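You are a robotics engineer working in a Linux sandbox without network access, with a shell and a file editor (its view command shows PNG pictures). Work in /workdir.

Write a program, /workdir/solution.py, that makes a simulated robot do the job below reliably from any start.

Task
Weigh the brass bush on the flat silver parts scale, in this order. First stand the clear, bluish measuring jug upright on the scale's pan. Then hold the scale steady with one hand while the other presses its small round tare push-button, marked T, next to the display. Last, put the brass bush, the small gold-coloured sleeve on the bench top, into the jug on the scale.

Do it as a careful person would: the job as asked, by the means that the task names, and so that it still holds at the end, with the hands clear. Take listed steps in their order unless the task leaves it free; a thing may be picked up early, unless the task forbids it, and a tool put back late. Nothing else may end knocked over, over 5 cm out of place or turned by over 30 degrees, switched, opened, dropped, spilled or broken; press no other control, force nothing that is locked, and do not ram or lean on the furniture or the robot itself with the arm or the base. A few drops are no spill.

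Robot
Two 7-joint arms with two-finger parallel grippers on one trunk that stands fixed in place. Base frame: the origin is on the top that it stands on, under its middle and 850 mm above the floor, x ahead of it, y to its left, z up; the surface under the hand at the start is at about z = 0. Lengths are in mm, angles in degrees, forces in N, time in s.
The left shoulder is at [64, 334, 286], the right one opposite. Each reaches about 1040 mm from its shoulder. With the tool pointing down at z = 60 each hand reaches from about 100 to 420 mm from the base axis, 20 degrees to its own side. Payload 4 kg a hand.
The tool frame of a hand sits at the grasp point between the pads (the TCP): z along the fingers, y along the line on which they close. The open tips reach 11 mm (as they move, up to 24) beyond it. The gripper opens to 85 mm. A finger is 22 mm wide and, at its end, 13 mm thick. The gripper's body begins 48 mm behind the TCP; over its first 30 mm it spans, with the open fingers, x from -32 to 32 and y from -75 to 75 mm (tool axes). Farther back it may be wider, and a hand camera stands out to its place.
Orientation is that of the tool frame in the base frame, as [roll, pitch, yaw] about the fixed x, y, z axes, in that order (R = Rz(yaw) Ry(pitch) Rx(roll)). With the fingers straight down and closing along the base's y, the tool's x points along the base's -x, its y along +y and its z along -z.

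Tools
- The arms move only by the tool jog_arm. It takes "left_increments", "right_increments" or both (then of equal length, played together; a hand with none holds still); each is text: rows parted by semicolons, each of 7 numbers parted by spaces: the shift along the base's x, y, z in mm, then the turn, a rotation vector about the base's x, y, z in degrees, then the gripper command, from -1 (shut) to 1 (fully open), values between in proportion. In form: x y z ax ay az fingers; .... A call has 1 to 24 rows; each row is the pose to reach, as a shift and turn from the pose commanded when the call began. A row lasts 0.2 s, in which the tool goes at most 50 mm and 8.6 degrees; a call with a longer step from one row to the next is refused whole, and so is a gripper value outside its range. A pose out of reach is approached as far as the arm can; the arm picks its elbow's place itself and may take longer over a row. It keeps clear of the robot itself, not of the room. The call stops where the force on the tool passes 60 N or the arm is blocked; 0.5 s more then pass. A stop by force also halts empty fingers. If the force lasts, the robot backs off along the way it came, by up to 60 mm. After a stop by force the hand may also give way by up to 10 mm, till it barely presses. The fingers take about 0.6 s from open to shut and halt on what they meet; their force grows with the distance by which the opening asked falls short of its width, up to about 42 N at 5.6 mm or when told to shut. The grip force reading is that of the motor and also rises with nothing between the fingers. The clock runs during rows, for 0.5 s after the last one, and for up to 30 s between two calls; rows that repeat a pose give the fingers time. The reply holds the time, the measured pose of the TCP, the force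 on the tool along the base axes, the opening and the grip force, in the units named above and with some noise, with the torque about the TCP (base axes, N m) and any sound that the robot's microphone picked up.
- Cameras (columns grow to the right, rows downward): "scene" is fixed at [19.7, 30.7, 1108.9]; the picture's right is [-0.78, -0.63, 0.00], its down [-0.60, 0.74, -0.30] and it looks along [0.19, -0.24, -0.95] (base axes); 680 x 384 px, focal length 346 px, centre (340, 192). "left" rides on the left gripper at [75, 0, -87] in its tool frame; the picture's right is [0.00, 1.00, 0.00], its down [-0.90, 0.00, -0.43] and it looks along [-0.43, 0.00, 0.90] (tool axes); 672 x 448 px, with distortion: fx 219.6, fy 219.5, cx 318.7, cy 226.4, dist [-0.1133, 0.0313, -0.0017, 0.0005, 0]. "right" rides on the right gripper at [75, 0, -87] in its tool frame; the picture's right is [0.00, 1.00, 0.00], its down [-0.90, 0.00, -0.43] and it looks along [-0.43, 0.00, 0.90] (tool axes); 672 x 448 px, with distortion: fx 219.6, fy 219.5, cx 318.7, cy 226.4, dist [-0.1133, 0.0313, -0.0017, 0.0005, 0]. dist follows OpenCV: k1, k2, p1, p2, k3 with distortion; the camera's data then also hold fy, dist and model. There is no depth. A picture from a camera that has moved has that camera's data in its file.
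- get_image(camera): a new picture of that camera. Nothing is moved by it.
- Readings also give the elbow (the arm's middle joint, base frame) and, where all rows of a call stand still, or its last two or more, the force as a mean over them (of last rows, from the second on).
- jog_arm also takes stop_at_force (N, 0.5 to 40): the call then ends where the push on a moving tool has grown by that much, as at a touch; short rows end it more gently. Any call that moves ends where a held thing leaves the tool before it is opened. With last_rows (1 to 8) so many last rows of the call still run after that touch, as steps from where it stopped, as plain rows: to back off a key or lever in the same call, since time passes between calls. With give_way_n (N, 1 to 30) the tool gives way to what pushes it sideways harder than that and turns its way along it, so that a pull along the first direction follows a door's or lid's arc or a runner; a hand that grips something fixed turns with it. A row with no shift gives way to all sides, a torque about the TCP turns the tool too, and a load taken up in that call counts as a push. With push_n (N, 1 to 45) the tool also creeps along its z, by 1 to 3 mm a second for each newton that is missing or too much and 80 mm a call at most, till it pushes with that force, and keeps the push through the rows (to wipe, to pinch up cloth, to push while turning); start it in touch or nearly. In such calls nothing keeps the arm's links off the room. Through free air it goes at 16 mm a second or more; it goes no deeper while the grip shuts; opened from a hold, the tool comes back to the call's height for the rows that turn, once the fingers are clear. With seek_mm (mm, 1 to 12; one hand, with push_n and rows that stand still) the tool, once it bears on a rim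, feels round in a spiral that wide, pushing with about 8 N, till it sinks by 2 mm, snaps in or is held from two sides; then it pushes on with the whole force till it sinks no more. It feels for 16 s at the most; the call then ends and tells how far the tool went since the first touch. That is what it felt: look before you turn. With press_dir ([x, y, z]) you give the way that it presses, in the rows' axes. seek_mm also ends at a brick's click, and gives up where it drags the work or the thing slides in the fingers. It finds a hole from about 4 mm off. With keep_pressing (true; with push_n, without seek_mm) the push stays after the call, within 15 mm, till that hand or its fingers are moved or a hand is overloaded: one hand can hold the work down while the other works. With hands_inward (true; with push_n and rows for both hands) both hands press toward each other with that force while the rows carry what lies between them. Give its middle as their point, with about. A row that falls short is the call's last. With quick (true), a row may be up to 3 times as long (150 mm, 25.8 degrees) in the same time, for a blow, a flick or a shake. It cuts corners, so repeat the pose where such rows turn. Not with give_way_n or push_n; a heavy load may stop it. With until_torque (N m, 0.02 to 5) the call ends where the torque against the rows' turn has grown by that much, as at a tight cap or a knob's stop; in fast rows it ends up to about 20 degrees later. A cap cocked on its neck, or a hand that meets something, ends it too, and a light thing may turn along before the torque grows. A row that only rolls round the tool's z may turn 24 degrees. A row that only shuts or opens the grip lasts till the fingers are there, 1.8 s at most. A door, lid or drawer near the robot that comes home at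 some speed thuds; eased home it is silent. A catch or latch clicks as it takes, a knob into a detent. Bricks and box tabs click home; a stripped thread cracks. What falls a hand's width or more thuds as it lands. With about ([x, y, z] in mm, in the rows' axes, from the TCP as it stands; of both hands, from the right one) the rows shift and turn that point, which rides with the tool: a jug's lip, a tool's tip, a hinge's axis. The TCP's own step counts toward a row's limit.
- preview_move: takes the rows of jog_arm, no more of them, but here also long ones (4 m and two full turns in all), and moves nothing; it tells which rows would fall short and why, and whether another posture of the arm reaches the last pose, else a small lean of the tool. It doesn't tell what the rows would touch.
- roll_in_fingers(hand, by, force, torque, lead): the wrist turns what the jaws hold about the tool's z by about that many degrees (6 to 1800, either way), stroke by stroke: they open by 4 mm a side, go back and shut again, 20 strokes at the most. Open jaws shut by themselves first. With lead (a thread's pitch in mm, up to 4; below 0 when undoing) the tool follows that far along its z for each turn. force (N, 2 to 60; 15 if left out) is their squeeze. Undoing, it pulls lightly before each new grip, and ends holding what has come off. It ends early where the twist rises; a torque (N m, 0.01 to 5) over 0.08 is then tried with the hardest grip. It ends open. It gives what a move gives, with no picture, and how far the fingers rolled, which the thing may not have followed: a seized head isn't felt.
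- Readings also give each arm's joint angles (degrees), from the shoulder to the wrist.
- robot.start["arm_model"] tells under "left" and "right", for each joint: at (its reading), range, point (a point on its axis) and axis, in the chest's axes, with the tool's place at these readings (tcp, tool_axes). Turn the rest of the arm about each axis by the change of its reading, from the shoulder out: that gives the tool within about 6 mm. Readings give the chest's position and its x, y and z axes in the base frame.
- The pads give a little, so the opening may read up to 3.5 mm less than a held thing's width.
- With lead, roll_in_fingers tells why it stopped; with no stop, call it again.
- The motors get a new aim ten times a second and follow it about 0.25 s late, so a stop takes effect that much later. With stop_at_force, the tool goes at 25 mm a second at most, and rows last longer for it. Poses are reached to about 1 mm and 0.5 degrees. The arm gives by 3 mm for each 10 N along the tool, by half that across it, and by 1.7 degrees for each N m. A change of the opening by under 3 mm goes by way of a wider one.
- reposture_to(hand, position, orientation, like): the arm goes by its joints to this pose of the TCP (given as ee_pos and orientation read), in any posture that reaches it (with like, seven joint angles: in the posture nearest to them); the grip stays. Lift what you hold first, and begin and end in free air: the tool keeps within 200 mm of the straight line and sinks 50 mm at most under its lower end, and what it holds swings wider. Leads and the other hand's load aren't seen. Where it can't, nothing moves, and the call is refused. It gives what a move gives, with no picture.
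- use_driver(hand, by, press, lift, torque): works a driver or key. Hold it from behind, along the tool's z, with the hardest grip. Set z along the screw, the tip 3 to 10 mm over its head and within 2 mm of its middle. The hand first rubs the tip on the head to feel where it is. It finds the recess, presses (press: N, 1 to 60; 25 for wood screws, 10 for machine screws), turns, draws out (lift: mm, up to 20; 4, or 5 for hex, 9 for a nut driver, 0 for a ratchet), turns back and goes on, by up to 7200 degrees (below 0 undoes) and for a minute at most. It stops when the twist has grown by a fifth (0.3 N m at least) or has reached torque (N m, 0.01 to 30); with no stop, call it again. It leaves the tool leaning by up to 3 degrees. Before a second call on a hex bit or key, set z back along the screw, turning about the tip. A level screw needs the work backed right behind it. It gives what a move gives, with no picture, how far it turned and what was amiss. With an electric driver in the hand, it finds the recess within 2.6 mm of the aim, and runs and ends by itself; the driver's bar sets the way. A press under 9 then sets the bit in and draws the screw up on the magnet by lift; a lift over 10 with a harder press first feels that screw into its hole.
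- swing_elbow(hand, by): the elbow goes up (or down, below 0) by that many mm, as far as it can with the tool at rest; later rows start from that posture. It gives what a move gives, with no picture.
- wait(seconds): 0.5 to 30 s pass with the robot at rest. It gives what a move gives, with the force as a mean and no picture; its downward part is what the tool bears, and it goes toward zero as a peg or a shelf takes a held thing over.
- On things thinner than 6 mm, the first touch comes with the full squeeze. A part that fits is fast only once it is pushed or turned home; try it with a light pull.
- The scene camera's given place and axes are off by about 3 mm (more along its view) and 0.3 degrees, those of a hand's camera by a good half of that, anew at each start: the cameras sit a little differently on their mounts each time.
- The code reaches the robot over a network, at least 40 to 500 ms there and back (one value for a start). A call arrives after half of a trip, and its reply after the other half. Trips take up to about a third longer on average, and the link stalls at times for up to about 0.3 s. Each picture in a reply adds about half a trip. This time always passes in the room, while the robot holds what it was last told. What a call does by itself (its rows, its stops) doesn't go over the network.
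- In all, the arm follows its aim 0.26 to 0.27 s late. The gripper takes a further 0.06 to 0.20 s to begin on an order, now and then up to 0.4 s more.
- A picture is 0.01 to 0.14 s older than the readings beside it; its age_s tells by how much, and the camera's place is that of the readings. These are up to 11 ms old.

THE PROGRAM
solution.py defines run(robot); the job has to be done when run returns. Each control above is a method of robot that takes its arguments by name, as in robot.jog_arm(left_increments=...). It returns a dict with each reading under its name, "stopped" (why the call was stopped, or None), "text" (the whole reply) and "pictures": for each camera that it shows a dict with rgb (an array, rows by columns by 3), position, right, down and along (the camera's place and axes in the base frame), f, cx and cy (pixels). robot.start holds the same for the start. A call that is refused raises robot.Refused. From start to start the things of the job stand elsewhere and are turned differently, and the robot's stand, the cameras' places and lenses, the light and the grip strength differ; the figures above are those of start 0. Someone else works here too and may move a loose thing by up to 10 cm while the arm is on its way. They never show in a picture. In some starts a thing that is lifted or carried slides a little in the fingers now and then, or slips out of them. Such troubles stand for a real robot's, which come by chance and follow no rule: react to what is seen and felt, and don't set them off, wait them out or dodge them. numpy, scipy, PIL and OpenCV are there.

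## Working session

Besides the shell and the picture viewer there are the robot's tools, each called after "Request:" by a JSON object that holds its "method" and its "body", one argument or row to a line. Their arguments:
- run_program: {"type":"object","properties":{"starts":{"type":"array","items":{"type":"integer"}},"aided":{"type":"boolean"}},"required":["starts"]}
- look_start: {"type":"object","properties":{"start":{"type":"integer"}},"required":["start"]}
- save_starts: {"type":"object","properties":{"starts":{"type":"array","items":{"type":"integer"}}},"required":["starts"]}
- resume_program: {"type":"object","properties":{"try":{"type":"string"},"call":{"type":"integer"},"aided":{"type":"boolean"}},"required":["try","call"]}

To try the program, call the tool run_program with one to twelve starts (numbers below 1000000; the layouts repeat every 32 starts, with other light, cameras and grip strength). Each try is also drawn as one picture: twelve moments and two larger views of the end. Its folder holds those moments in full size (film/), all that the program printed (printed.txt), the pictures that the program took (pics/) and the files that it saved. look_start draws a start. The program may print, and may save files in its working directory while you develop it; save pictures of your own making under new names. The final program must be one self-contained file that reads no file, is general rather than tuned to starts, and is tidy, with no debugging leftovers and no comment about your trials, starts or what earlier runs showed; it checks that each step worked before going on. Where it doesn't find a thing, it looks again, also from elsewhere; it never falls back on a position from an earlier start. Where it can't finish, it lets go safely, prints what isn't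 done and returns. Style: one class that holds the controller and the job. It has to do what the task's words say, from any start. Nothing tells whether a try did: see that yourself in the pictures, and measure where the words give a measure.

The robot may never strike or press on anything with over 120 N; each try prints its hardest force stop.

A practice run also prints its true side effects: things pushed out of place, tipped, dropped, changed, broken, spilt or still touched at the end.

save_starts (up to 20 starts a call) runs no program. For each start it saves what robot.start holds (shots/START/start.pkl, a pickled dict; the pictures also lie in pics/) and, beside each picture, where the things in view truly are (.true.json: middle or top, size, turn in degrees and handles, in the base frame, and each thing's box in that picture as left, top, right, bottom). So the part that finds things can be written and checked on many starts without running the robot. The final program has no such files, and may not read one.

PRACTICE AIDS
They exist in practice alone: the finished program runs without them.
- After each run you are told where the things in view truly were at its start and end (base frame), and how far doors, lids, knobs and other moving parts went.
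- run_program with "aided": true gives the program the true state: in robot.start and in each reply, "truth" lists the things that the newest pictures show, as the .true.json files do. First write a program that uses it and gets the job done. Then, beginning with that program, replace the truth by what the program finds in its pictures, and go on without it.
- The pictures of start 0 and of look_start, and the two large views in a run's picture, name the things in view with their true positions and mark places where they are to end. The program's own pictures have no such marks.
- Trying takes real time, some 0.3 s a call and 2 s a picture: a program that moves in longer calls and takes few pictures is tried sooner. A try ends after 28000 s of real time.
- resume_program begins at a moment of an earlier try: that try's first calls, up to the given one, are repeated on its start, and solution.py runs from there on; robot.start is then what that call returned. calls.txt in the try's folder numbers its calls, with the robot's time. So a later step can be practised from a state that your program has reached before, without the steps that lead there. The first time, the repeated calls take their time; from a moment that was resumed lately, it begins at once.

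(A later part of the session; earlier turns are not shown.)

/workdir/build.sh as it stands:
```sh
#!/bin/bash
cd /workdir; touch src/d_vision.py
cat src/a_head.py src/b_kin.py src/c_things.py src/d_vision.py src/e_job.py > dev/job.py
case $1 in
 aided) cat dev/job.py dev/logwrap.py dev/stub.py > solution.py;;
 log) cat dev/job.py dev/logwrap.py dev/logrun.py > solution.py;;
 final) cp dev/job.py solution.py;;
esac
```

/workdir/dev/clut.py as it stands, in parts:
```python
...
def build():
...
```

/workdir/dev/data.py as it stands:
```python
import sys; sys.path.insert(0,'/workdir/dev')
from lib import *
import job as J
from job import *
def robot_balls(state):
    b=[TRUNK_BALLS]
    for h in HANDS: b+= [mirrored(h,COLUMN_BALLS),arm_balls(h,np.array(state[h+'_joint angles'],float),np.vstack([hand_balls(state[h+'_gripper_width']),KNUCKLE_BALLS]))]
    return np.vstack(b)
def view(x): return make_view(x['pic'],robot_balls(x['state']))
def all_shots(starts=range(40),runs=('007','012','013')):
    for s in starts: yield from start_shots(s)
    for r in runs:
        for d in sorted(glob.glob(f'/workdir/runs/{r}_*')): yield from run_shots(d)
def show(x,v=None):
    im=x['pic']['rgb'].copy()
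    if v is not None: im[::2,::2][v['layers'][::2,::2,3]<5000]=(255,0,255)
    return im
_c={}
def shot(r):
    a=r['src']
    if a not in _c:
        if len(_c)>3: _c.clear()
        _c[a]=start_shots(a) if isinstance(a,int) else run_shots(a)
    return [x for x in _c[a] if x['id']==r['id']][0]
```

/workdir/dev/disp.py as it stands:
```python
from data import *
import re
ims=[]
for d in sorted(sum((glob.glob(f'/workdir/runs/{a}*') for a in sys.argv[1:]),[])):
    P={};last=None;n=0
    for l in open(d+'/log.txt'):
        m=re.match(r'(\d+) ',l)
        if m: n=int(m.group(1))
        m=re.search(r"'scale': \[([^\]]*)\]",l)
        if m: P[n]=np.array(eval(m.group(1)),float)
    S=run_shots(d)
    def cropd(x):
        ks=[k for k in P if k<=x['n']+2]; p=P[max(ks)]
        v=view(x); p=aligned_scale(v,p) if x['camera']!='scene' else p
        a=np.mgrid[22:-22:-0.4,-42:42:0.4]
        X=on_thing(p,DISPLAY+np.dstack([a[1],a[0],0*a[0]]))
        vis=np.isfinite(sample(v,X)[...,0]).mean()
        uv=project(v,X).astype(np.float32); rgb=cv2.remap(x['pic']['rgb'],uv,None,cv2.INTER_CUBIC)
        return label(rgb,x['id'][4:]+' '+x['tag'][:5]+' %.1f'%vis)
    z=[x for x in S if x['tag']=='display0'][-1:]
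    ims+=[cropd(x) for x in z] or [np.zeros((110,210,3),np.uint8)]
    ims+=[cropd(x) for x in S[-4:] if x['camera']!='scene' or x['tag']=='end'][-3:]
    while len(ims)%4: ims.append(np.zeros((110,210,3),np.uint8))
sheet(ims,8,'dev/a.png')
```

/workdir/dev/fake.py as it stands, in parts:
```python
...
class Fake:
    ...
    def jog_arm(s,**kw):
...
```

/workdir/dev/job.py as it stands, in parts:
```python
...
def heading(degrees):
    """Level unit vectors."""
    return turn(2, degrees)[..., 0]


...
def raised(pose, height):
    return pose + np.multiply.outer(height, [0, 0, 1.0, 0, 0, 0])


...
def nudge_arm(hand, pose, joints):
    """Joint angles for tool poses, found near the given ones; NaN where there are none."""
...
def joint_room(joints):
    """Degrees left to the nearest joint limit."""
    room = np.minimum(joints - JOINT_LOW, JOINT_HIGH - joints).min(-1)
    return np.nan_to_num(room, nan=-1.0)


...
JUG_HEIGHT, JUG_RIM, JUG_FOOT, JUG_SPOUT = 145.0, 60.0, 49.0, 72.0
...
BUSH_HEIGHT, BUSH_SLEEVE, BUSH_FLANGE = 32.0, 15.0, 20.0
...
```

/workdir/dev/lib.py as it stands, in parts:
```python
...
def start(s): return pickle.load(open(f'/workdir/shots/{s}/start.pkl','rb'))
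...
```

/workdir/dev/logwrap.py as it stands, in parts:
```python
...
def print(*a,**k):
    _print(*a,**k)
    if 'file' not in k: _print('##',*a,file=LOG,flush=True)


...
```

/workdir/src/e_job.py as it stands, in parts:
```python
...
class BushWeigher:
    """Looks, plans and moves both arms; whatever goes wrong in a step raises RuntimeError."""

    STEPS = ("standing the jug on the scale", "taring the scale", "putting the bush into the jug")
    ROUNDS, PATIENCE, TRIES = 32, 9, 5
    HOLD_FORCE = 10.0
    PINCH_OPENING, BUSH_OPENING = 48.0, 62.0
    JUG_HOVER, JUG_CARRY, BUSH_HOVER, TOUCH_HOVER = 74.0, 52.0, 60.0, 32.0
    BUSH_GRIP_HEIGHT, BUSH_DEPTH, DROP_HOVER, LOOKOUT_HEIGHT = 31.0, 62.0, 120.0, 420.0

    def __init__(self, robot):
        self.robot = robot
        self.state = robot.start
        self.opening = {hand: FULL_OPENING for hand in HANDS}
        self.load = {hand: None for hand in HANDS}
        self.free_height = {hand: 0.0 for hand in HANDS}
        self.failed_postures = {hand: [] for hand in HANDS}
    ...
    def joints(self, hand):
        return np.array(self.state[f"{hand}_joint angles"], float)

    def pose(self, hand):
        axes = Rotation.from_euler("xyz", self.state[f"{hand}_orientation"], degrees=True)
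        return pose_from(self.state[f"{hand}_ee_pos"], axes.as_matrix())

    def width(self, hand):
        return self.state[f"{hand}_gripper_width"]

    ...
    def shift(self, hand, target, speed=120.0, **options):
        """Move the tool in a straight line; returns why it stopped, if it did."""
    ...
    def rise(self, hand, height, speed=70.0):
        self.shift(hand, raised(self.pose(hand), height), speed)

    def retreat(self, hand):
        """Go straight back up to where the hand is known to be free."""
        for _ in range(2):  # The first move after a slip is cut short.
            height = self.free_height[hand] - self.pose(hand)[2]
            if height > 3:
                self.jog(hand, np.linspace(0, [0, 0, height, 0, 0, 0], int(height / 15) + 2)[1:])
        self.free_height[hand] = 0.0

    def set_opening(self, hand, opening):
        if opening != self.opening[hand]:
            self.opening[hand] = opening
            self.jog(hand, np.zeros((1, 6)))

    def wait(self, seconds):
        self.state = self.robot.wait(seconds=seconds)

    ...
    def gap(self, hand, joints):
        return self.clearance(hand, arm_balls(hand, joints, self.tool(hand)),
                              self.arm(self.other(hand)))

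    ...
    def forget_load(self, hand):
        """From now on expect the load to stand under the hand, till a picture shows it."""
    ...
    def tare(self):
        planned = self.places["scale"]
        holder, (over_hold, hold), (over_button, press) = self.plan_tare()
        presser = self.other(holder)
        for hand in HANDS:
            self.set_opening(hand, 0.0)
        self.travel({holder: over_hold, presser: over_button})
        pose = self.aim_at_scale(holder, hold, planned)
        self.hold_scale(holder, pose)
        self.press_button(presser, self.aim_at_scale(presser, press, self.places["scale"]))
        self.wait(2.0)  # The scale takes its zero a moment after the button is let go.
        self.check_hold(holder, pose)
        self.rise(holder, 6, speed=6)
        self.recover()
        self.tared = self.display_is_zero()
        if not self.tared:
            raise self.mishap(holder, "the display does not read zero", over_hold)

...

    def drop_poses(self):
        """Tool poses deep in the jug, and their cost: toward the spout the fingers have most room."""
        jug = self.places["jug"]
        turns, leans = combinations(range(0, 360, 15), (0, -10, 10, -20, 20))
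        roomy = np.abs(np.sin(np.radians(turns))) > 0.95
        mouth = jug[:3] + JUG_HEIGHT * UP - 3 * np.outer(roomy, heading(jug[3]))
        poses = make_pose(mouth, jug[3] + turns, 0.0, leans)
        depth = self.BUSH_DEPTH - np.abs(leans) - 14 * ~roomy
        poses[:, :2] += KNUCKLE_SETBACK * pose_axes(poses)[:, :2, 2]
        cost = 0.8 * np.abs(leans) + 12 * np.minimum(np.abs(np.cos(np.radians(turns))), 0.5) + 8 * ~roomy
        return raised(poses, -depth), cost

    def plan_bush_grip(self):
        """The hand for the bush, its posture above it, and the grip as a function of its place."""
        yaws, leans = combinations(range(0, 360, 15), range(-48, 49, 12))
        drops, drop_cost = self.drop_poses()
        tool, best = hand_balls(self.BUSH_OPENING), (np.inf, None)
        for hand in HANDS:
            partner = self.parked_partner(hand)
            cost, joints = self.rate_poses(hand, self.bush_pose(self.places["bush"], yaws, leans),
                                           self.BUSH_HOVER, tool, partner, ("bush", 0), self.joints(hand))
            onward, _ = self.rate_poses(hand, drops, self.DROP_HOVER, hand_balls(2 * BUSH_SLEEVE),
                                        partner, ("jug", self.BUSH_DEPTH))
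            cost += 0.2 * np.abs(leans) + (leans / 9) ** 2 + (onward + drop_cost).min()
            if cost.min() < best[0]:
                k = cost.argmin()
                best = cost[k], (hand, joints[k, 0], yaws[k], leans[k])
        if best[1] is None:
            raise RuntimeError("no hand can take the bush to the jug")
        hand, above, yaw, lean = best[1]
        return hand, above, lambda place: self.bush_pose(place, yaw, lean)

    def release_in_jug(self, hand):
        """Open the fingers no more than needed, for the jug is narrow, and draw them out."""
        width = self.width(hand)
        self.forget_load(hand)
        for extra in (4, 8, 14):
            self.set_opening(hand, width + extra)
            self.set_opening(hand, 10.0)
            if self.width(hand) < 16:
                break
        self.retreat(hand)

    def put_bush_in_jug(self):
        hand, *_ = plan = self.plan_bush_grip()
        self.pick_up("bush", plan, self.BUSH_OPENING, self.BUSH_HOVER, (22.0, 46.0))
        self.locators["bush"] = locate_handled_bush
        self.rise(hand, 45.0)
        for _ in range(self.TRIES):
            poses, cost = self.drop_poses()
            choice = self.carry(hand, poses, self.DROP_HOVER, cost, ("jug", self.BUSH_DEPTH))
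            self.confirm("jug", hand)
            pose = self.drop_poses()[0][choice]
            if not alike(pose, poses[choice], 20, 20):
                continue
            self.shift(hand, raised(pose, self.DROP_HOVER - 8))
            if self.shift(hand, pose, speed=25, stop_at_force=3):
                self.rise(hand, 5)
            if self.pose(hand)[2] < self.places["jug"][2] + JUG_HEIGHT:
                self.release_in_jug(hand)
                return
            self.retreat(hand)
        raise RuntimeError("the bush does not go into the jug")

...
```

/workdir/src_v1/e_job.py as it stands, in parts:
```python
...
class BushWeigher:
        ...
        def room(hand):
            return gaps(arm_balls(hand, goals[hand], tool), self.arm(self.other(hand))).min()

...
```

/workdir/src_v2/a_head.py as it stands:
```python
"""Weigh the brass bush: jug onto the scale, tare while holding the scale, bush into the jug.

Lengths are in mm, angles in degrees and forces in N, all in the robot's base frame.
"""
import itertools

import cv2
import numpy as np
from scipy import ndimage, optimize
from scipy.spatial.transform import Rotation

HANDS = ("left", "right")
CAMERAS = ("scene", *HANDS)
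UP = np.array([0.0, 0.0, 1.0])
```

```bash
cd /workdir; cut -c1-230 runs/018_start169/log.txt | grep -v ' pic ' | sed -n '38,130p'; echo =======; cut -c1-230 runs/018_start170/log.txt | grep -v ' pic ' | grep -B14 -A25 'fell short'
```

```text
41 t79 jog l [100 -114 52] q [95 48 -2 90 22 61 33] F [0 0 1] w 0.0  
42 wait 
43 t83 jog r [293 -165 46] q [15 36 -1 125 -29 39 -25] F [-1 0 1] w 0.1  
44 t84 jog l [99 -114 78] q [95 45 -3 89 21 64 34] F [0 0 0] w 0.0  
45 t85 jog r [294 -165 77] q [16 31 1 124 -27 44 -28] F [0 1 0] w 0.1  
   display True
   spot ['scale', 'jug', 'bush'] ['scene', 'left', 'right'] False {'scale': [198, -87, 0, 253], 'jug': [216, -89, 18, 9], 'bush': [130, 269, 0, 0]} lost []
50 t90 jog r [294 -165 76] q [16 31 1 124 -27 44 -28] F [0 0 0] w 62.4  
51 t93 rep l [82 -96 244] q [95 31 -6 81 19 86 38] dq=1 F [1 0 0] w 0.0  
52 t94 rep l [83 -96 328] q [95 28 -7 71 19 99 42] dq=2 F [0 0 0] w 0.0  
53 t97 rep l [316 37 356] q [55 19 -4 77 13 96 40] dq=0 F [0 1 1] w 0.0  
54 t100 rep l [403 260 378] q [15 9 -2 84 6 93 37] dq=0 F [0 0 0] w 0.0  
55 t102 rep l [345 462 397] q [-12 0 13 90 0 90 34] dq=12 F [0 0 1] w 0.0  
56 t105 rep r [294 -165 324] q [17 7 2 101 -18 88 -47] dq=1 F [-1 0 0] w 62.4  
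57 t107 rep r [300 40 319] q [43 19 1 85 -21 79 -78] dq=2 F [-1 0 1] w 62.4  
58 t110 rep r [148 251 311] q [72 30 4 69 -25 72 -108] dq=1 F [0 -1 -1] w 62.4  
59 t112 rep r [130 269 91] q [72 45 -2 86 -32 42 -95] dq=1 F [0 0 0] w 62.4  
   spot ['bush'] ['right'] True {'bush': [135, 270, 0, 0]} lost []
61 t114 jog r [135 270 70] q [71 47 -2 87 -32 39 -93] F [0 0 0] w 62.4  
   spot ['bush'] ['right'] True {'bush': [136, 270, 0, 0]} lost []
63 t117 jog r [136 269 31] q [70 51 -4 88 -34 34 -90] F [0 0 0] w 62.4  
   spot ['bush'] ['right'] True {'bush': [135, 268, 0, 0]} lost []
65 t119 jog r [136 269 31] q [70 51 -4 87 -33 35 -90] F [0 -1 0] w 29.7  
66 t120 jog r [136 268 75] q [71 47 -2 87 -32 40 -93] F [0 0 -2] w 29.7  
67 t124 rep r [166 125 75] q [69 34 0 111 -24 28 -108] dq=2 F [0 0 -1] w 29.7  
68 t126 rep r [182 59 219] q [68 14 1 109 -10 51 -127] dq=0 F [-1 0 0] w 0.1 STOP stopped (right hand): the held thing left the tool; the commanded pose is now the measured 
## Setback: the bush slipped out of the right hand.
   spot ['scale', 'jug', 'bush'] ['scene', 'left', 'right'] True {'scale': [207, -83, 0, 253], 'jug': [222, -87, 18, 6], 'bush': [181, 97, 0, 0]} lost []
72 t133 jog r [182 59 219] q [68 14 1 108 -10 51 -127] F [0 -1 0] w 61.6  
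73 t134 rep l [345 462 397] q [-12 0 13 90 0 90 34] dq=12 F [0 0 1] w 0.0  
74 t136 rep r [181 97 91] q [74 34 0 104 0 42 -119] dq=0 F [0 0 0] w 61.6  
   spot ['bush'] ['right'] True {'bush': [180, 96, 0, 0]} lost []
76 t138 jog r [180 96 70] q [74 36 0 106 0 38 -119] F [0 1 1] w 61.6  
   spot ['bush'] ['right'] True {'bush': [180, 97, 0, 0]} lost []
78 t141 jog r [179 97 30] q [75 41 0 106 0 33 -120] F [0 0 0] w 61.6  
   spot ['bush'] ['right'] True {'bush': [180, 95, 0, 0]} lost []
80 t142 jog r [180 97 30] q [74 41 0 106 0 33 -120] F [0 1 0] w 30.0  
81 t144 jog r [181 96 76] q [75 36 0 105 0 40 -119] F [0 0 1] w 0.0  
## Setback: the bush slipped out of the right hand.
82 t144 jog r [181 97 77] q [75 36 0 105 0 40 -119] F [-1 1 0] w 0.0 STOP stopped in row 2 (right hand): the held thing left the tool; the commanded pose is now the 
83 t146 jog r [181 96 91] q [75 34 1 104 0 42 -119] F [0 0 0] w 0.0  
   spot ['scale', 'jug', 'bush'] ['scene', 'left', 'right'] False {'scale': [208, -83, 0, 253], 'jug': [222, -87, 18, 6], 'bush': [184, 99, 0, 0]} lost []
87 t152 jog r [180 96 91] q [75 34 1 104 0 42 -119] F [0 1 0] w 62.1  
88 t153 rep l [345 462 397] q [-12 0 13 90 0 90 34] dq=12 F [0 0 0] w 0.0  
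   spot ['bush'] ['right'] True {'bush': [184, 99, 0, 0]} lost []
90 t155 jog r [185 99 70] q [74 36 0 105 0 39 -118] F [0 0 0] w 61.8  
   spot ['bush'] ['right'] True {'bush': [184, 99, 0, 0]} lost []
92 t158 jog r [184 99 30] q [74 41 0 106 -1 33 -118] F [-1 1 1] w 61.8  
   spot ['bush'] ['right'] True {'bush': [185, 98, 0, 0]} lost []
94 t160 jog r [184 99 30] q [74 41 0 106 -1 33 -118] F [0 1 0] w 29.7  
95 t161 jog r [184 99 76] q [74 36 1 104 -1 40 -118] F [1 0 -2] w 29.7  
96 t165 rep r [192 60 221] q [73 19 2 100 -1 61 -123] dq=1 F [-1 -1 -2] w 29.7  
97 t166 rep r [202 5 221] q [68 13 1 109 0 58 -130] dq=1 F [-1 0 -2] w 29.7  
98 t168 rep r [219 -88 221] q [59 4 2 120 0 56 -140] dq=2 F [2 0 -2] w 29.7  
   spot ['jug'] ['right'] True {'jug': [222, -89, 18, 9]} lost []
100 t169 jog r [219 -89 214] q [58 4 2 121 0 55 -137] F [-1 0 -2] w 29.7  
101 t174 jog r [220 -90 99] q [55 19 -1 132 0 29 -137] F [0 -1 0] w 29.7  
102 t175 jog r [219 -90 99] q [55 19 -1 132 0 29 -137] F [0 0 -1] w 33.7 STOP stopped in row 1 (right hand): the force on the tool passed its limit at 60 N (the reading {'stops so far': '1, the hardest at 60 N'}
103 t176 jog r [219 -90 99] q [55 19 -1 132 0 29 -137] F [1 -1 1] w 10.1  {'stops so far': '1, the hardest at 60 N'}
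104 t179 jog r [220 -90 221] q [55 4 -1 120 0 56 -136] F [0 0 0] w 10.1  {'stops so far': '1, the hardest at 60 N'}
   spot ['scale', 'jug', 'bush'] ['scene', 'left', 'right'] True {'scale': [208, -84, 0, 253], 'jug': [226, -89, 18, 12], 'bush': [222, -88, 18, 0]} lost []
108 t187 rep l [345 462 397] q [-12 0 13 90 0 90 34] dq=12 F [0 0 0] w 0.0  {'stops so far': '1, the hardest at 60 N'}
109 t189 rep r [220 -91 329] q [54 -3 -2 105 0 77 -136] dq=0 F [-1 0 0] w 10.1  {'stops so far': '1, the hardest at 60 N'}
110 t192 rep r [352 -248 364] q [14 -2 -1 98 0 84 -136] dq=0 F [0 0 -1] w 10.1  {'stops so far': '1, the hardest at 60 N'}
111 t194 rep r [345 -462 397] q [-6 0 19 90 0 90 -136] dq=19 F [0 0 0] w 10.1  {'stops so far': '1, the hardest at 60 N'}
## Done.
=======
35 t78 rep r [145 -160 558] q [69 -37 -22 97 27 88 107] dq=0 F [0 0 0] w 0.0  
36 t81 rep r [158 93 327] q [77 5 -21 108 39 56 99] dq=6 F [0 0 0] w 0.0  
37 t83 rep r [159 143 241] q [84 18 -15 110 50 47 85] dq=3 F [-1 0 0] w 0.0  
38 t85 rep r [159 194 76] q [94 40 -2 111 75 31 54] dq=1 F [0 0 -1] w 0.0  
   spot ['scale'] ['right'] True {'scale': [249, 137, 0, 270]} lost []
40 t88 jog r [159 196 56] q [95 43 0 111 78 29 50] F [1 0 0] w 0.0  
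41 t91 jog r [158 198 44] q [95 44 0 110 79 29 48] F [0 0 1] w 0.0 touch 
42 t93 jog r [158 198 44] q [96 44 0 111 80 29 47] F [0 -2 11] w 0.0  
   spot ['scale'] ['left'] True {'scale': [250, 138, 0, 270]} lost []
44 t96 jog l [168 69 51] q [47 69 -40 86 25 94 153] F [-1 0 0] w 0.4  
45 t100 jog l [168 70 41] q [47 70 -40 86 26 93 153] F [0 1 1] w 0.4 touch {'heard': 'click'}
46 t102 jog l [168 70 50] q [47 69 -40 86 26 94 153] F [0 0 0] w 0.4  
47 wait 
48 t107 jog r [159 197 44] q [95 44 0 111 80 29 48] F [-1 0 1] w 0.0  
## Setback: the right hand fell short of its aim.
49 t108 jog l [169 70 77] q [46 66 -41 87 24 96 153] F [0 0 -1] w 0.4  
50 t109 jog r [159 197 76] q [93 40 -3 110 73 32 56] F [0 0 0] w 0.0  
   spot ['scale', 'jug', 'bush'] ['scene', 'left', 'right'] True {'scale': [251, 137, 0, 270], 'jug': [270, 137, 18, -30], 'bush': [102, 239, 0, 0]} lost []
54 t118 rep l [168 74 78] q [43 59 -44 96 27 85 151] dq=2 F [0 1 -1] w 0.4  
55 t121 rep r [164 199 76] q [90 42 -2 97 40 41 76] dq=2 F [0 0 0] w 0.0  
   spot ['scale'] ['right'] True {'scale': [251, 137, 0, 270]} lost []
57 t124 jog r [165 200 56] q [90 45 -2 97 40 39 74] F [0 0 0] w 0.0  
58 t127 jog r [164 199 44] q [91 46 -1 97 42 37 72] F [0 -1 1] w 0.0 touch 
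59 t130 jog r [164 199 44] q [91 46 -1 97 42 37 72] F [-1 -3 10] w 0.0  
   spot ['scale'] ['left'] False {'scale': [251, 137, 0, 270]} lost []
   spot ['scale'] ['scene', 'right'] True {'scale': [250, 138, 0, 270]} lost []
63 t136 jog l [166 76 53] q [44 62 -43 97 28 83 150] F [-1 0 1] w 0.4  
64 t140 jog l [166 76 44] q [44 63 -43 97 29 82 150] F [0 0 2] w 0.4 touch {'heard': 'click'}
65 t142 jog l [167 75 53] q [44 62 -44 97 29 83 151] F [0 0 0] w 0.4  
66 wait 
67 t147 jog r [164 199 44] q [91 46 -1 97 42 37 72] F [0 2 0] w 0.0  
68 t148 jog l [166 77 78] q [43 59 -45 97 27 85 151] F [1 0 0] w 0.4  
69 t149 jog r [164 198 77] q [90 42 -3 97 40 41 75] F [0 0 0] w 0.0  
   display None
   display True
   spot ['scale', 'jug', 'bush'] ['scene', 'left', 'right'] True {'scale': [249, 138, 0, 271], 'jug': [270, 138, 18, -24], 'bush': [103, 238, 0, 0]} lost []
75 t157 jog r [164 198 77] q [90 42 -3 97 40 41 75] F [0 0 1] w 61.9  
76 t160 rep l [209 48 327] q [25 27 -62 86 19 101 164] dq=1 F [0 1 0] w 0.4  
77 t162 rep l [357 223 345] q [-2 14 -33 88 10 95 157] dq=1 F [0 0 1] w 0.4  
78 t165 rep l [346 462 398] q [-29 0 -4 90 0 90 150] dq=3 F [0 0 1] w 0.4  
```

```bash
cd /workdir; export OMP_NUM_THREADS=1 OPENBLAS_NUM_THREADS=1; python3 dev/disp.py 018
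```

```text
(no output)
```

View /workdir/dev/a.png

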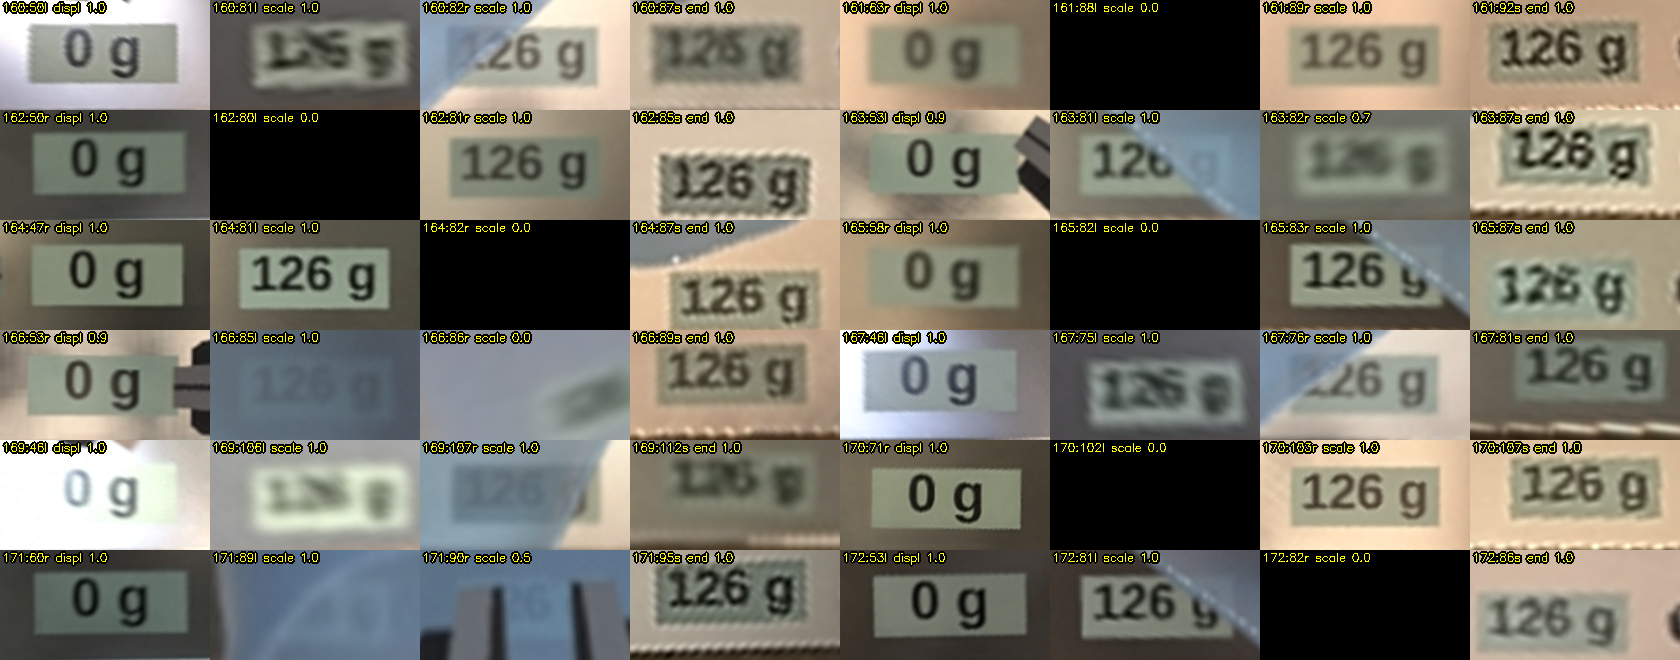

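```bash
cd /workdir; grep -n "STOP stopped in row 1 (right hand): the force" runs/018_start169/log.txt | cut -c1-100; for d in runs/01[78]_*; do grep -B1 -A2 -E "w (9|10|11)\.[0-9] " $d/log.txt | grep jog | head -1 | cut -c1-120; done; sed -n 99,104p runs/018_start169/calls.txt
cat > solution.py <<'EOF'
import numpy as np
def run(robot):
    def jog(rows,w,**k):
        r=robot.jog_arm(right_increments=';'.join(' '.join('%.2f'%v for v in (*x,0,0,0,2*w/85-1)) for x in rows),**k)
        print(np.round(r['right_ee_pos'],1),r['right_orientation'],r['right_contact_force'],r['right_gripper_width'],(r['stopped'] or '')[:60]); return r
    print(robot.start['right_ee_pos'],robot.start['right_gripper_width'])
    jog([(0,0,-k) for k in range(1,21)],0,stop_at_force=2)
    jog([(0,0,k) for k in (10,20,30)],0)
    for w in (34,38,44,30):
        jog([(0,0,0)],w)
        jog([(0,0,-1.7*k) for k in range(1,25)],w,stop_at_force=2)
        jog([(0,0,k) for k in (10,20,30)],w)
EOF
```

```text
128:102 t175 jog r [219 -90 99] q [55 19 -1 132 0 29 -137] F [0 0 -1] w 33.7 STOP stopped in row 1 (
82 t183 jog l [131 -164 101] q [82 38 0 93 0 49 -54] F [0 0 0] w 33.3  
150 t271 jog l [211 10 101] q [64 25 -1 121 0 35 16] F [0 0 1] w 33.9  
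93 t240 jog r [207 -50 101] q [62 21 -1 127 1 32 -75] F [0 0 0] w 34.1  
112 t232 jog r [275 -500 111] q [-49 19 -1 129 -13 38 -44] F [0 1 0] w 37.2  
88 t170 jog r [250 -7 101] q [60 26 1 117 0 36 -137] F [-1 1 1] w 33.9  
76 t156 jog r [207 110 102] q [70 34 -2 100 2 45 -34] F [0 1 0] w 33.2  
83 t160 jog r [167 -565 111] q [-68 19 3 129 -7 41 -16] F [0 1 0] w 34.0  
89 t166 jog l [246 -106 102] q [66 36 0 98 0 46 -6] F [0 0 0] w 33.7  
68 t136 jog l [418 262 101] q [10 26 0 118 0 36 23] F [0 0 0] w 33.1  
69 t155 jog l [272 -150 101] q [65 41 -2 87 2 52 46] F [0 0 0] w 33.1  
112 t233 jog r [215 -143 111] q [44 18 1 132 -9 40 -24] F [0 0 0] w 8.7  
82 t160 jog r [203 -123 111] q [61 18 0 130 8 40 -158] F [1 0 0] w 32.8  
77 t153 jog r [210 -68 103] q [59 20 -1 130 0 31 -160] F [0 -1 0] w 32.8  
84 t173 jog r [225 -611 102] q [-60 22 0 125 0 33 136] F [0 1 0] w 34.5  
76 t151 jog r [266 -550 101] q [-47 20 0 130 0 30 125] F [0 0 0] w 33.1  
77 t151 jog l [173 -123 109] q [73 30 -1 110 -4 31 20] F [0 0 0] w 33.8  
77 t140 jog l [186 -102 102] q [73 33 -1 102 0 44 -73] F [0 0 0] w 34.4  
78 t148 jog r [266 135 101] q [66 39 -1 90 0 50 24] F [0 -1 0] w 34.2  
81 t166 jog l [250 344 121] q [-17 18 -1 132 -9 49 -14] F [1 -1 -1] w 34.3  
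71 t135 jog r [213 -71 102] q [59 19 0 130 0 30 -155] F [0 0 0] w 33.9  
102 t175 jog r [219 -90 99] q [55 19 -1 132 0 29 -137] F [0 0 -1] w 33.7 STOP stopped in row 1 (right hand): the force o
98 t204 jog r [265 139 102] q [53 42 -22 89 18 52 144] F [0 0 0] w 33.0  
85 t174 jog r [247 151 101] q [68 40 0 89 0 50 -21] F [0 0 0] w 34.0  
77 t150 jog l [394 177 101] q [25 26 1 118 0 36 -39] F [0 0 0] w 34.1  
99 167.5 s get_image
100 169.2 s jog_arm
101 174.4 s jog_arm
102 175.4 s jog_arm
103 176.5 s jog_arm
104 178.9 s jog_arm
```

Request:
{"method": "resume_program", "body": {
  "try": "018_start169",
  "call": 101
}}

```text
start 169: the program ran to its end; ended at 202 s after 14 calls; force stops 0; side effects: none; picture: runs/019_start169/film.png
truly, at the start (base frame, mm): measuring jug middle [234.0, -311.0, 73.0], turned 8.0 degrees; parts scale pan top [221.0, -91.0, 18.0], turned -107.0 degrees; parts scale middle [204.0, -86.0, 9.0], turned -107.0 degrees; parts scale tare button middle [106.0, -113.0, 19.0], slid to -0.0 (shut 0.0, open 2.0); brass bush middle [134.0, 267.0, 16.0], turned -122.0 degrees; jug top [220.0, -313.0, 4.0], turned 8.0 degrees; spray degreaser trigger middle [657.0, -136.0, 225.0], turned to -0.0 degrees (shut 0.0, open 20.0)
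truly, at the end (base frame, mm): measuring jug middle [238.0, -87.0, 91.0], turned 10.0 degrees; parts scale pan top [221.0, -91.0, 18.0], turned -107.0 degrees; parts scale middle [204.0, -86.0, 9.0], turned -107.0 degrees; parts scale tare button middle [106.0, -113.0, 19.0], slid to -0.0 (shut 0.0, open 2.0); brass bush middle [201.0, 63.0, 16.0], turned -137.0 degrees; jug top [224.0, -90.0, 22.0], turned 10.0 degrees; inspection card middle [430.0, 50.0, 1.0], turned -90.0 degrees; rubber stamp middle [530.0, -150.0, 39.0], turned -90.0 degrees; orange blank middle [330.0, 570.0, 69.0], turned 70.0 degrees; ten millimetre gauge block middle [540.0, -39.0, 5.0], turned -83.0 degrees; orange blank middle [330.0, 310.0, 69.0], turned 30.0 degrees; twenty millimetre gauge block middle [540.0, 9.0, 5.0], turned -87.0 degrees; thirty millimetre gauge block middle [540.0, 57.0, 5.0], turned -91.0 degrees; orange blank middle [522.0, 582.0, 73.0], turned -10.0 degrees; steel parts dish middle [460.0, -370.0, 21.0], turned -90.0 degrees; fifty millimetre gauge block middle [540.0, 105.0, 5.0], turned -95.0 degrees
truly, parts that move: parts scale tare button slides from 0 (shut) to 2 (open) mm: -0 at the start, -0 to 2 on the way, -0 at the end; spray degreaser trigger turns from 0 (shut) to 20 (open) degrees: -0 at the start, -0 to -0 on the way, -0 at the end; left bench drawer slides from 0 (shut) to 380 (open) mm: 0 at the start, 0 to 0 on the way, 0 at the end
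[219.0, -89.5, 99.2] 0.1
[217.9 -90.1  80.5] [-179.9, 0.2, -81.1] [0.3, -0.8, -0.5] 0.1 
[219.  -89.1 111.5] [-179.8, 0.2, -81.1] [-0.3, 0.1, 0.1] 0.1 
[219.  -89.1 111.4] [-179.8, 0.2, -80.6] [0.1, 0.3, -0.5] 34.1 
[218.7 -89.6  88.6] [-179.9, 0.2, -80.6] [-0.2, -0.2, -0.8] 33.7 stopped in row 15 (right hand): the force on the tool change
[219.2 -89.2 119.9] [-179.8, 0.3, -80.6] [-0.5, 0.1, -0.5] 34.2 
[219.1 -89.4 119.8] [-179.8, 0.2, -80.6] [-1.0, -0.8, 0.1] 37.9 
[219.1 -89.2 109.2] [-179.8, 0.2, -80.6] [-0.8, -0.3, 0.5] 37.6 stopped in row 8 (right hand): the force on the tool changed
[219.4 -89.3 138.6] [-179.8, 0.3, -80.6] [0.5, -0.9, -0.4] 38.1 
[219.4 -89.2 138.5] [-179.8, 0.3, -80.6] [-0.4, 0.4, 0.7] 44.1 
[219.1 -89.4 137.8] [-179.8, 0.3, -80.6] [-0.1, -0.2, -1.3] 44.1 stopped in row 3 (right hand): the force on the tool changed
[218.8 -90.  168.9] [-179.7, 0.3, -80.6] [-0.9, 0.1, -0.1] 44.1 
[218.8 -90.  168.8] [-179.7, 0.3, -80.6] [0.3, 0.2, 0.8] 30.1 
[218.1 -90.7 128.2] [-179.8, 0.3, -80.6] [-0.3, -0.3, -0.2] 30.1 
[217.9 -91.  159.5] [-179.7, 0.4, -80.6] [-0.3, -0.3, -0.5] 30.1
```

```bash
cd /workdir; grep -n "^7[5-9] " runs/018_start160/log.txt | cut -c1-150
cat > solution.py <<'EOF'
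import numpy as np
def run(robot):
    def jog(rows,w,**k):
        r=robot.jog_arm(right_increments=';'.join(' '.join('%.2f'%v for v in (*x,0,0,0,2*w/85-1)) for x in rows),**k)
        print(np.round(r['right_ee_pos'],1),r['right_contact_force'],r['right_wrist_torque'],r['right_gripper_width'],(r['stopped'] or '')[:150]); return r
    r=robot.start; print(r['right_ee_pos'],r['right_gripper_width'])
    r=jog([(0,0,0)],33.5)
    for w in (30,34,38,42,46,52):
        r=jog([(0,0,(140-r['right_ee_pos'][2])*k/4) for k in (1,2,3,4)],r['right_gripper_width'])
        jog([(0,0,0)],w)
        r=jog([(0,0,-2.6*k) for k in range(1,25)],w,stop_at_force=4)
EOF
```

```text
91:75 t146 jog r [211 -68 212] q [63 6 3 119 0 54 -158] F [1 0 -1] w 30.0  
92:76 t151 jog r [210 -68 103] q [59 20 -1 130 0 31 -160] F [0 0 -2] w 30.0  
93:77 t153 jog r [210 -68 103] q [59 20 -1 130 0 31 -160] F [0 -1 0] w 32.8  
94:78 t154 jog r [210 -68 103] q [59 20 -1 130 0 31 -160] F [0 0 1] w 9.8  
95:79 t156 jog r [209 -69 221] q [59 5 -1 118 0 56 -160] F [-1 0 0] w 9.8  
```

Request:
{"method": "resume_program", "body": {
  "try": "018_start160",
  "call": 76
}}

```text
start 160: the program ran to its end; ended at 187 s after 19 calls; force stops 0; side effects: jug is still touched; picture: runs/020_start160/film.png
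truly, at the start (base frame, mm): measuring jug middle [323.0, -461.0, 73.0], turned -11.0 degrees; parts scale pan top [213.0, -67.0, 18.0], turned -101.0 degrees; parts scale middle [195.0, -63.0, 9.0], turned -101.0 degrees; parts scale tare button middle [100.0, -100.0, 19.0], slid to -0.0 (shut 0.0, open 2.0); brass bush middle [131.0, 180.0, 16.0], turned 55.0 degrees; jug top [309.0, -458.0, 4.0], turned -11.0 degrees; spray degreaser trigger middle [657.0, -36.0, 225.0], turned to -0.0 degrees (shut 0.0, open 20.0); spray degreaser middle [670.0, -70.0, 135.0], turned -70.0 degrees; rubber stamp middle [530.0, -50.0, 39.0], turned -90.0 degrees; ten millimetre gauge block middle [540.0, 61.0, 5.0], turned -83.0 degrees; steel parts dish middle [460.0, -270.0, 21.0], turned -90.0 degrees; twenty millimetre gauge block middle [540.0, 109.0, 5.0], turned -87.0 degrees; wing nut middle [634.0, -218.0, 24.0], turned -157.0 degrees
truly, at the end (base frame, mm): measuring jug middle [230.0, -72.0, 91.0], turned -9.0 degrees; parts scale pan top [213.0, -67.0, 18.0], turned -101.0 degrees; parts scale middle [195.0, -63.0, 9.0], turned -101.0 degrees; parts scale tare button middle [100.0, -100.0, 19.0], slid to -0.0 (shut 0.0, open 2.0); brass bush middle [212.0, -69.0, 38.0], turned -45.0 degrees; jug top [216.0, -70.0, 22.0], turned -9.0 degrees; orange blank middle [330.0, 410.0, 69.0], turned 30.0 degrees; inspection card middle [430.0, 150.0, 1.0], turned -90.0 degrees; rubber stamp middle [530.0, -50.0, 39.0], turned -90.0 degrees; steel parts dish middle [460.0, -270.0, 21.0], turned -90.0 degrees; ten millimetre gauge block middle [540.0, 61.0, 5.0], turned -83.0 degrees; orange blank middle [330.0, 670.0, 69.0], turned 70.0 degrees; twenty millimetre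 gauge block middle [540.0, 109.0, 5.0], turned -87.0 degrees; green plug gauge middle [520.0, 390.0, 64.0], turned -90.0 degrees; thirty millimetre gauge block middle [540.0, 157.0, 5.0], turned -91.0 degrees; orange blank middle [522.0, 682.0, 73.0], turned -10.0 degrees
truly, parts that move: parts scale tare button slides from 0 (shut) to 2 (open) mm: -0 at the start, -0 to 1.6 on the way, -0 at the end; spray degreaser trigger turns from 0 (shut) to 20 (open) degrees: -0 at the start, -0 to -0 on the way, -0 at the end
[209.6, -67.9, 102.6] 30.0
[209.6 -67.9 102.8] [-0.1, -0.3, -0.1] [0.04, 0.03, -0.02] 33.5 
[210.6 -68.  139.3] [0.1, 0.0, 0.0] [-0.02, -0.02, 0.0] 33.5 
[210.7 -68.  139.2] [-0.6, 0.3, -0.8] [0.01, 0.01, 0.0] 30.2 
[209.2 -68.   76.4] [-1.0, -0.5, 0.5] [0.03, 0.01, -0.03] 30.2 
[208.9 -67.7 139.4] [0.8, 0.3, -0.1] [-0.01, 0.0, 0.0] 30.2 
[208.8 -67.7 139.2] [-0.4, 0.0, -0.3] [0.0, 0.0, 0.01] 34.3 
[209.5 -69.6  86. ] [0.0, -0.3, 0.2] [0.0, -0.01, 0.02] 33.9 stopped in row 23 (right hand): the force on the tool changed by as much as was asked; the commanded pose now lies on the row's line, as far along as 
[210.5 -69.7 140.9] [1.3, 0.4, -0.7] [0.01, 0.0, -0.03] 34.4 
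[210.6 -69.7 140.6] [0.6, -0.7, -0.9] [-0.03, 0.05, 0.03] 38.5 
[210.5 -69.1 102.5] [-1.1, -0.4, -0.9] [-0.02, 0.01, 0.03] 38.0 stopped in row 17 (right hand): the force on the tool changed by as much as was asked; the commanded pose now lies on the row's line, as far along as 
[209.3 -70.2 141. ] [0.7, 0.4, 0.4] [0.01, -0.03, 0.03] 38.4 
[209.2 -70.3 140.1] [0.1, -0.3, -0.4] [0.0, 0.0, 0.02] 42.2 
[209.8 -69.9 119.8] [-0.4, -0.6, -1.3] [0.02, -0.01, -0.04] 42.1 stopped in row 11 (right hand): the force on the tool changed by as much as was asked; the commanded pose now lies on the row's line, as far along as 
[210.5 -68.8 139.7] [-0.2, -0.1, 0.6] [-0.01, 0.0, -0.01] 42.3 
[210.4 -68.8 139.5] [-0.4, -0.3, 0.2] [-0.01, -0.01, 0.0] 46.0 
[210.6 -68.9 138.5] [-0.2, -0.7, -0.5] [0.03, -0.04, 0.02] 46.0 stopped in row 3 (right hand): the force on the tool changed by as much as was asked; the commanded pose now lies on the row's line, as far along as t
[210.4 -68.8 140.8] [0.8, 0.4, -0.4] [0.0, -0.01, -0.01] 46.2 
[210.3 -68.8 140.1] [0.2, -0.5, -2.7] [-0.01, 0.02, 0.02] 48.9 
[210.4 -68.5 139.7] [-0.5, -0.5, 0.1] [0.06, 0.09, 0.0] 49.4 stopped in row 3 (right hand): the force on the tool changed by as much as was asked; the commanded pose now lies on the row's line, as far along as t
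```

```bash
cd /workdir; python3 - <<'EOF'
p='/workdir/src/e_job.py'; s=open(p).read()
def rep(a,b):
    global s
    assert s.count(a)==1,(s.count(a),a); s=s.replace(a,b)
rep('31.0, 62.0, 120.0, 420.0','31.0, 54.0, 112.0, 420.0')
rep('''        self.rise(holder, 6, speed=6)
''','''        self.jog(holder, np.outer(range(1, 7), [0, 0, 1, 0, 0, 0]))
''')
rep('''    def drop_poses(self):
        """Tool poses deep in the jug, and their cost: toward the spout the fingers have most room."""
''','''    def drop_poses(self, width):
        """Tool poses as deep in the tapering jug as leaves the fingers room to open, and their cost.

        They have most room when they close along the line from the handle to the spout.
        """
''')
rep('''        depth = self.BUSH_DEPTH - np.abs(leans) - 14 * ~roomy
''','''        depth = self.BUSH_DEPTH - 4.3 * max(width - 2 * BUSH_SLEEVE, 0) - np.abs(leans) - 14 * ~roomy
''')
rep('return raised(poses, -depth), cost','return raised(poses, -np.maximum(depth, 12)), cost')
rep('drops, drop_cost = self.drop_poses()','drops, drop_cost = self.drop_poses(2 * BUSH_SLEEVE)')
rep('''            if self.width(hand) < 16:
                break
        self.retreat(hand)
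''','''            if self.width(hand) < 16:
                break
            self.rise(hand, 20)
        self.retreat(hand)
''')
rep('''            poses, cost = self.drop_poses()
''','''            width = self.width(hand)
            poses, cost = self.drop_poses(width)
''')
rep('pose = self.drop_poses()[0][choice]','pose = self.drop_poses(width)[0][choice]')
rep('''            if self.shift(hand, pose, speed=25, stop_at_force=3):
                self.rise(hand, 5)
            if self.pose(hand)[2] < self.places["jug"][2] + JUG_HEIGHT:
                self.release_in_jug(hand)
''','''            touched = self.shift(hand, pose, speed=25, stop_at_force=3)
            depth = self.places["jug"][2] + JUG_HEIGHT - self.pose(hand)[2]
            if depth > 5:
                if touched:
                    self.rise(hand, min(depth, 35))
                self.release_in_jug(hand)
''')
open(p,'w').write(s)
EOF
./build.sh log; sed -n '/def bush_pose/,/the whole job/p' src/e_job.py
```

```text
    def bush_pose(self, place, yaw, lean):
        return make_pose(place[:3] + self.BUSH_GRIP_HEIGHT * UP, yaw, 0.0, lean)

    def drop_poses(self, width):
        """Tool poses as deep in the tapering jug as leaves the fingers room to open, and their cost.

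        They have most room when they close along the line from the handle to the spout.
        """
        jug = self.places["jug"]
        turns, leans = combinations(range(0, 360, 15), (0, -10, 10, -20, 20))
        roomy = np.abs(np.sin(np.radians(turns))) > 0.95
        mouth = jug[:3] + JUG_HEIGHT * UP - 3 * np.outer(roomy, heading(jug[3]))
        poses = make_pose(mouth, jug[3] + turns, 0.0, leans)
        depth = self.BUSH_DEPTH - 4.3 * max(width - 2 * BUSH_SLEEVE, 0) - np.abs(leans) - 14 * ~roomy
        poses[:, :2] += KNUCKLE_SETBACK * pose_axes(poses)[:, :2, 2]
        cost = 0.8 * np.abs(leans) + 12 * np.minimum(np.abs(np.cos(np.radians(turns))), 0.5) + 8 * ~roomy
        return raised(poses, -np.maximum(depth, 12)), cost

    def plan_bush_grip(self):
        """The hand for the bush, its posture above it, and the grip as a function of its place."""
        yaws, leans = combinations(range(0, 360, 15), range(-48, 49, 12))
        drops, drop_cost = self.drop_poses(2 * BUSH_SLEEVE)
        tool, best = hand_balls(self.BUSH_OPENING), (np.inf, None)
        for hand in HANDS:
            partner = self.parked_partner(hand)
            cost, joints = self.rate_poses(hand, self.bush_pose(self.places["bush"], yaws, leans),
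                                           self.BUSH_HOVER, tool, partner, ("bush", 0), self.joints(hand))
            onward, _ = self.rate_poses(hand, drops, self.DROP_HOVER, hand_balls(2 * BUSH_SLEEVE),
                                        partner, ("jug", self.BUSH_DEPTH))
            cost += 0.2 * np.abs(leans) + (leans / 9) ** 2 + (onward + drop_cost).min()
            if cost.min() < best[0]:
                k = cost.argmin()
                best = cost[k], (hand, joints[k, 0], yaws[k], leans[k])
        if best[1] is None:
            raise RuntimeError("no hand can take the bush to the jug")
        hand, above, yaw, lean = best[1]
        return hand, above, lambda place: self.bush_pose(place, yaw, lean)

    def release_in_jug(self, hand):
        """Open the fingers no more than needed, for the jug is narrow, and draw them out."""
        width = self.width(hand)
        self.forget_load(hand)
        for extra in (4, 8, 14):
            self.set_opening(hand, width + extra)
            self.set_opening(hand, 10.0)
            if self.width(hand) < 16:
                break
            self.rise(hand, 20)
        self.retreat(hand)

    def put_bush_in_jug(self):
        hand, *_ = plan = self.plan_bush_grip()
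        self.pick_up("bush", plan, self.BUSH_OPENING, self.BUSH_HOVER, (22.0, 46.0))
        self.locators["bush"] = locate_handled_bush
        self.rise(hand, 45.0)
        for _ in range(self.TRIES):
            width = self.width(hand)
            poses, cost = self.drop_poses(width)
            choice = self.carry(hand, poses, self.DROP_HOVER, cost, ("jug", self.BUSH_DEPTH))
            self.confirm("jug", hand)
            pose = self.drop_poses(width)[0][choice]
            if not alike(pose, poses[choice], 20, 20):
                continue
            self.shift(hand, raised(pose, self.DROP_HOVER - 8))
            touched = self.shift(hand, pose, speed=25, stop_at_force=3)
            depth = self.places["jug"][2] + JUG_HEIGHT - self.pose(hand)[2]
            if depth > 5:
                if touched:
                    self.rise(hand, min(depth, 35))
                self.release_in_jug(hand)
                return
            self.retreat(hand)
        raise RuntimeError("the bush does not go into the jug")

    # ------------------------------------------------------------ the whole job
```

```bash
cd /workdir; cat build.sh; cat > dev/inject.py <<'EOF'


class Faulty(Logged):
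    """Dev only: lets the load fall at an awkward place, once."""
    done=None
    def carry(s,hand,poses,hover,extra,touching=None):
        k=super().carry(hand,poses,hover,extra,touching)
        name=s.load[hand]['name']; s.done=s.done or set()
        if name in MODE and name not in s.done:
            s.done.add(name)
            rng=np.random.default_rng(int(abs(s.robot.start['left_ee_pos'][0])*10))
            sc=s.places['scale']; here=s.pose(hand); best=None
            for sgn in (1,-1):
                off=sgn*heading(sc[3])*(rng.uniform(60,125) if name=='jug' else rng.uniform(55,95))
                p=here+np.append(off,[0,0,0]); q=nudge_arm(hand,p,s.joints(hand))
                g=min(s.gap(hand,q),joint_room(q)*3) if np.isfinite(q).all() else -99
                if best is None or g>best[0]: best=g,p,off
            print('INJECT',name,'off',round(np.linalg.norm(best[2])),'gap',round(best[0]))
            s.shift(hand,best[1],speed=60)
            L=s.load[hand]; s.load[hand]=None
            s.set_opening(hand,s.width(hand)+(14 if name=='jug' else 6)); s.wait(1.0)
            if name=='bush': s.set_opening(hand,0.0)
            s.load[hand]=L; s.forget_load(hand)
            raise RuntimeError('injected slip')
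        return k
Logged=Faulty
EOF
cat > inj.sh <<'EOF'
./build.sh log; echo "MODE=$1" >> solution.py; cat dev/inject.py >> solution.py
EOF
sh inj.sh "('jug','bush')"; tail -3 solution.py
```

```text
#!/bin/bash
cd /workdir; touch src/d_vision.py
cat src/a_head.py src/b_kin.py src/c_things.py src/d_vision.py src/e_job.py > dev/job.py
case $1 in
 aided) cat dev/job.py dev/logwrap.py dev/stub.py > solution.py;;
 log) cat dev/job.py dev/logwrap.py dev/logrun.py > solution.py;;
 final) cp dev/job.py solution.py;;
esac
            raise RuntimeError('injected slip')
        return k
Logged=Faulty
```

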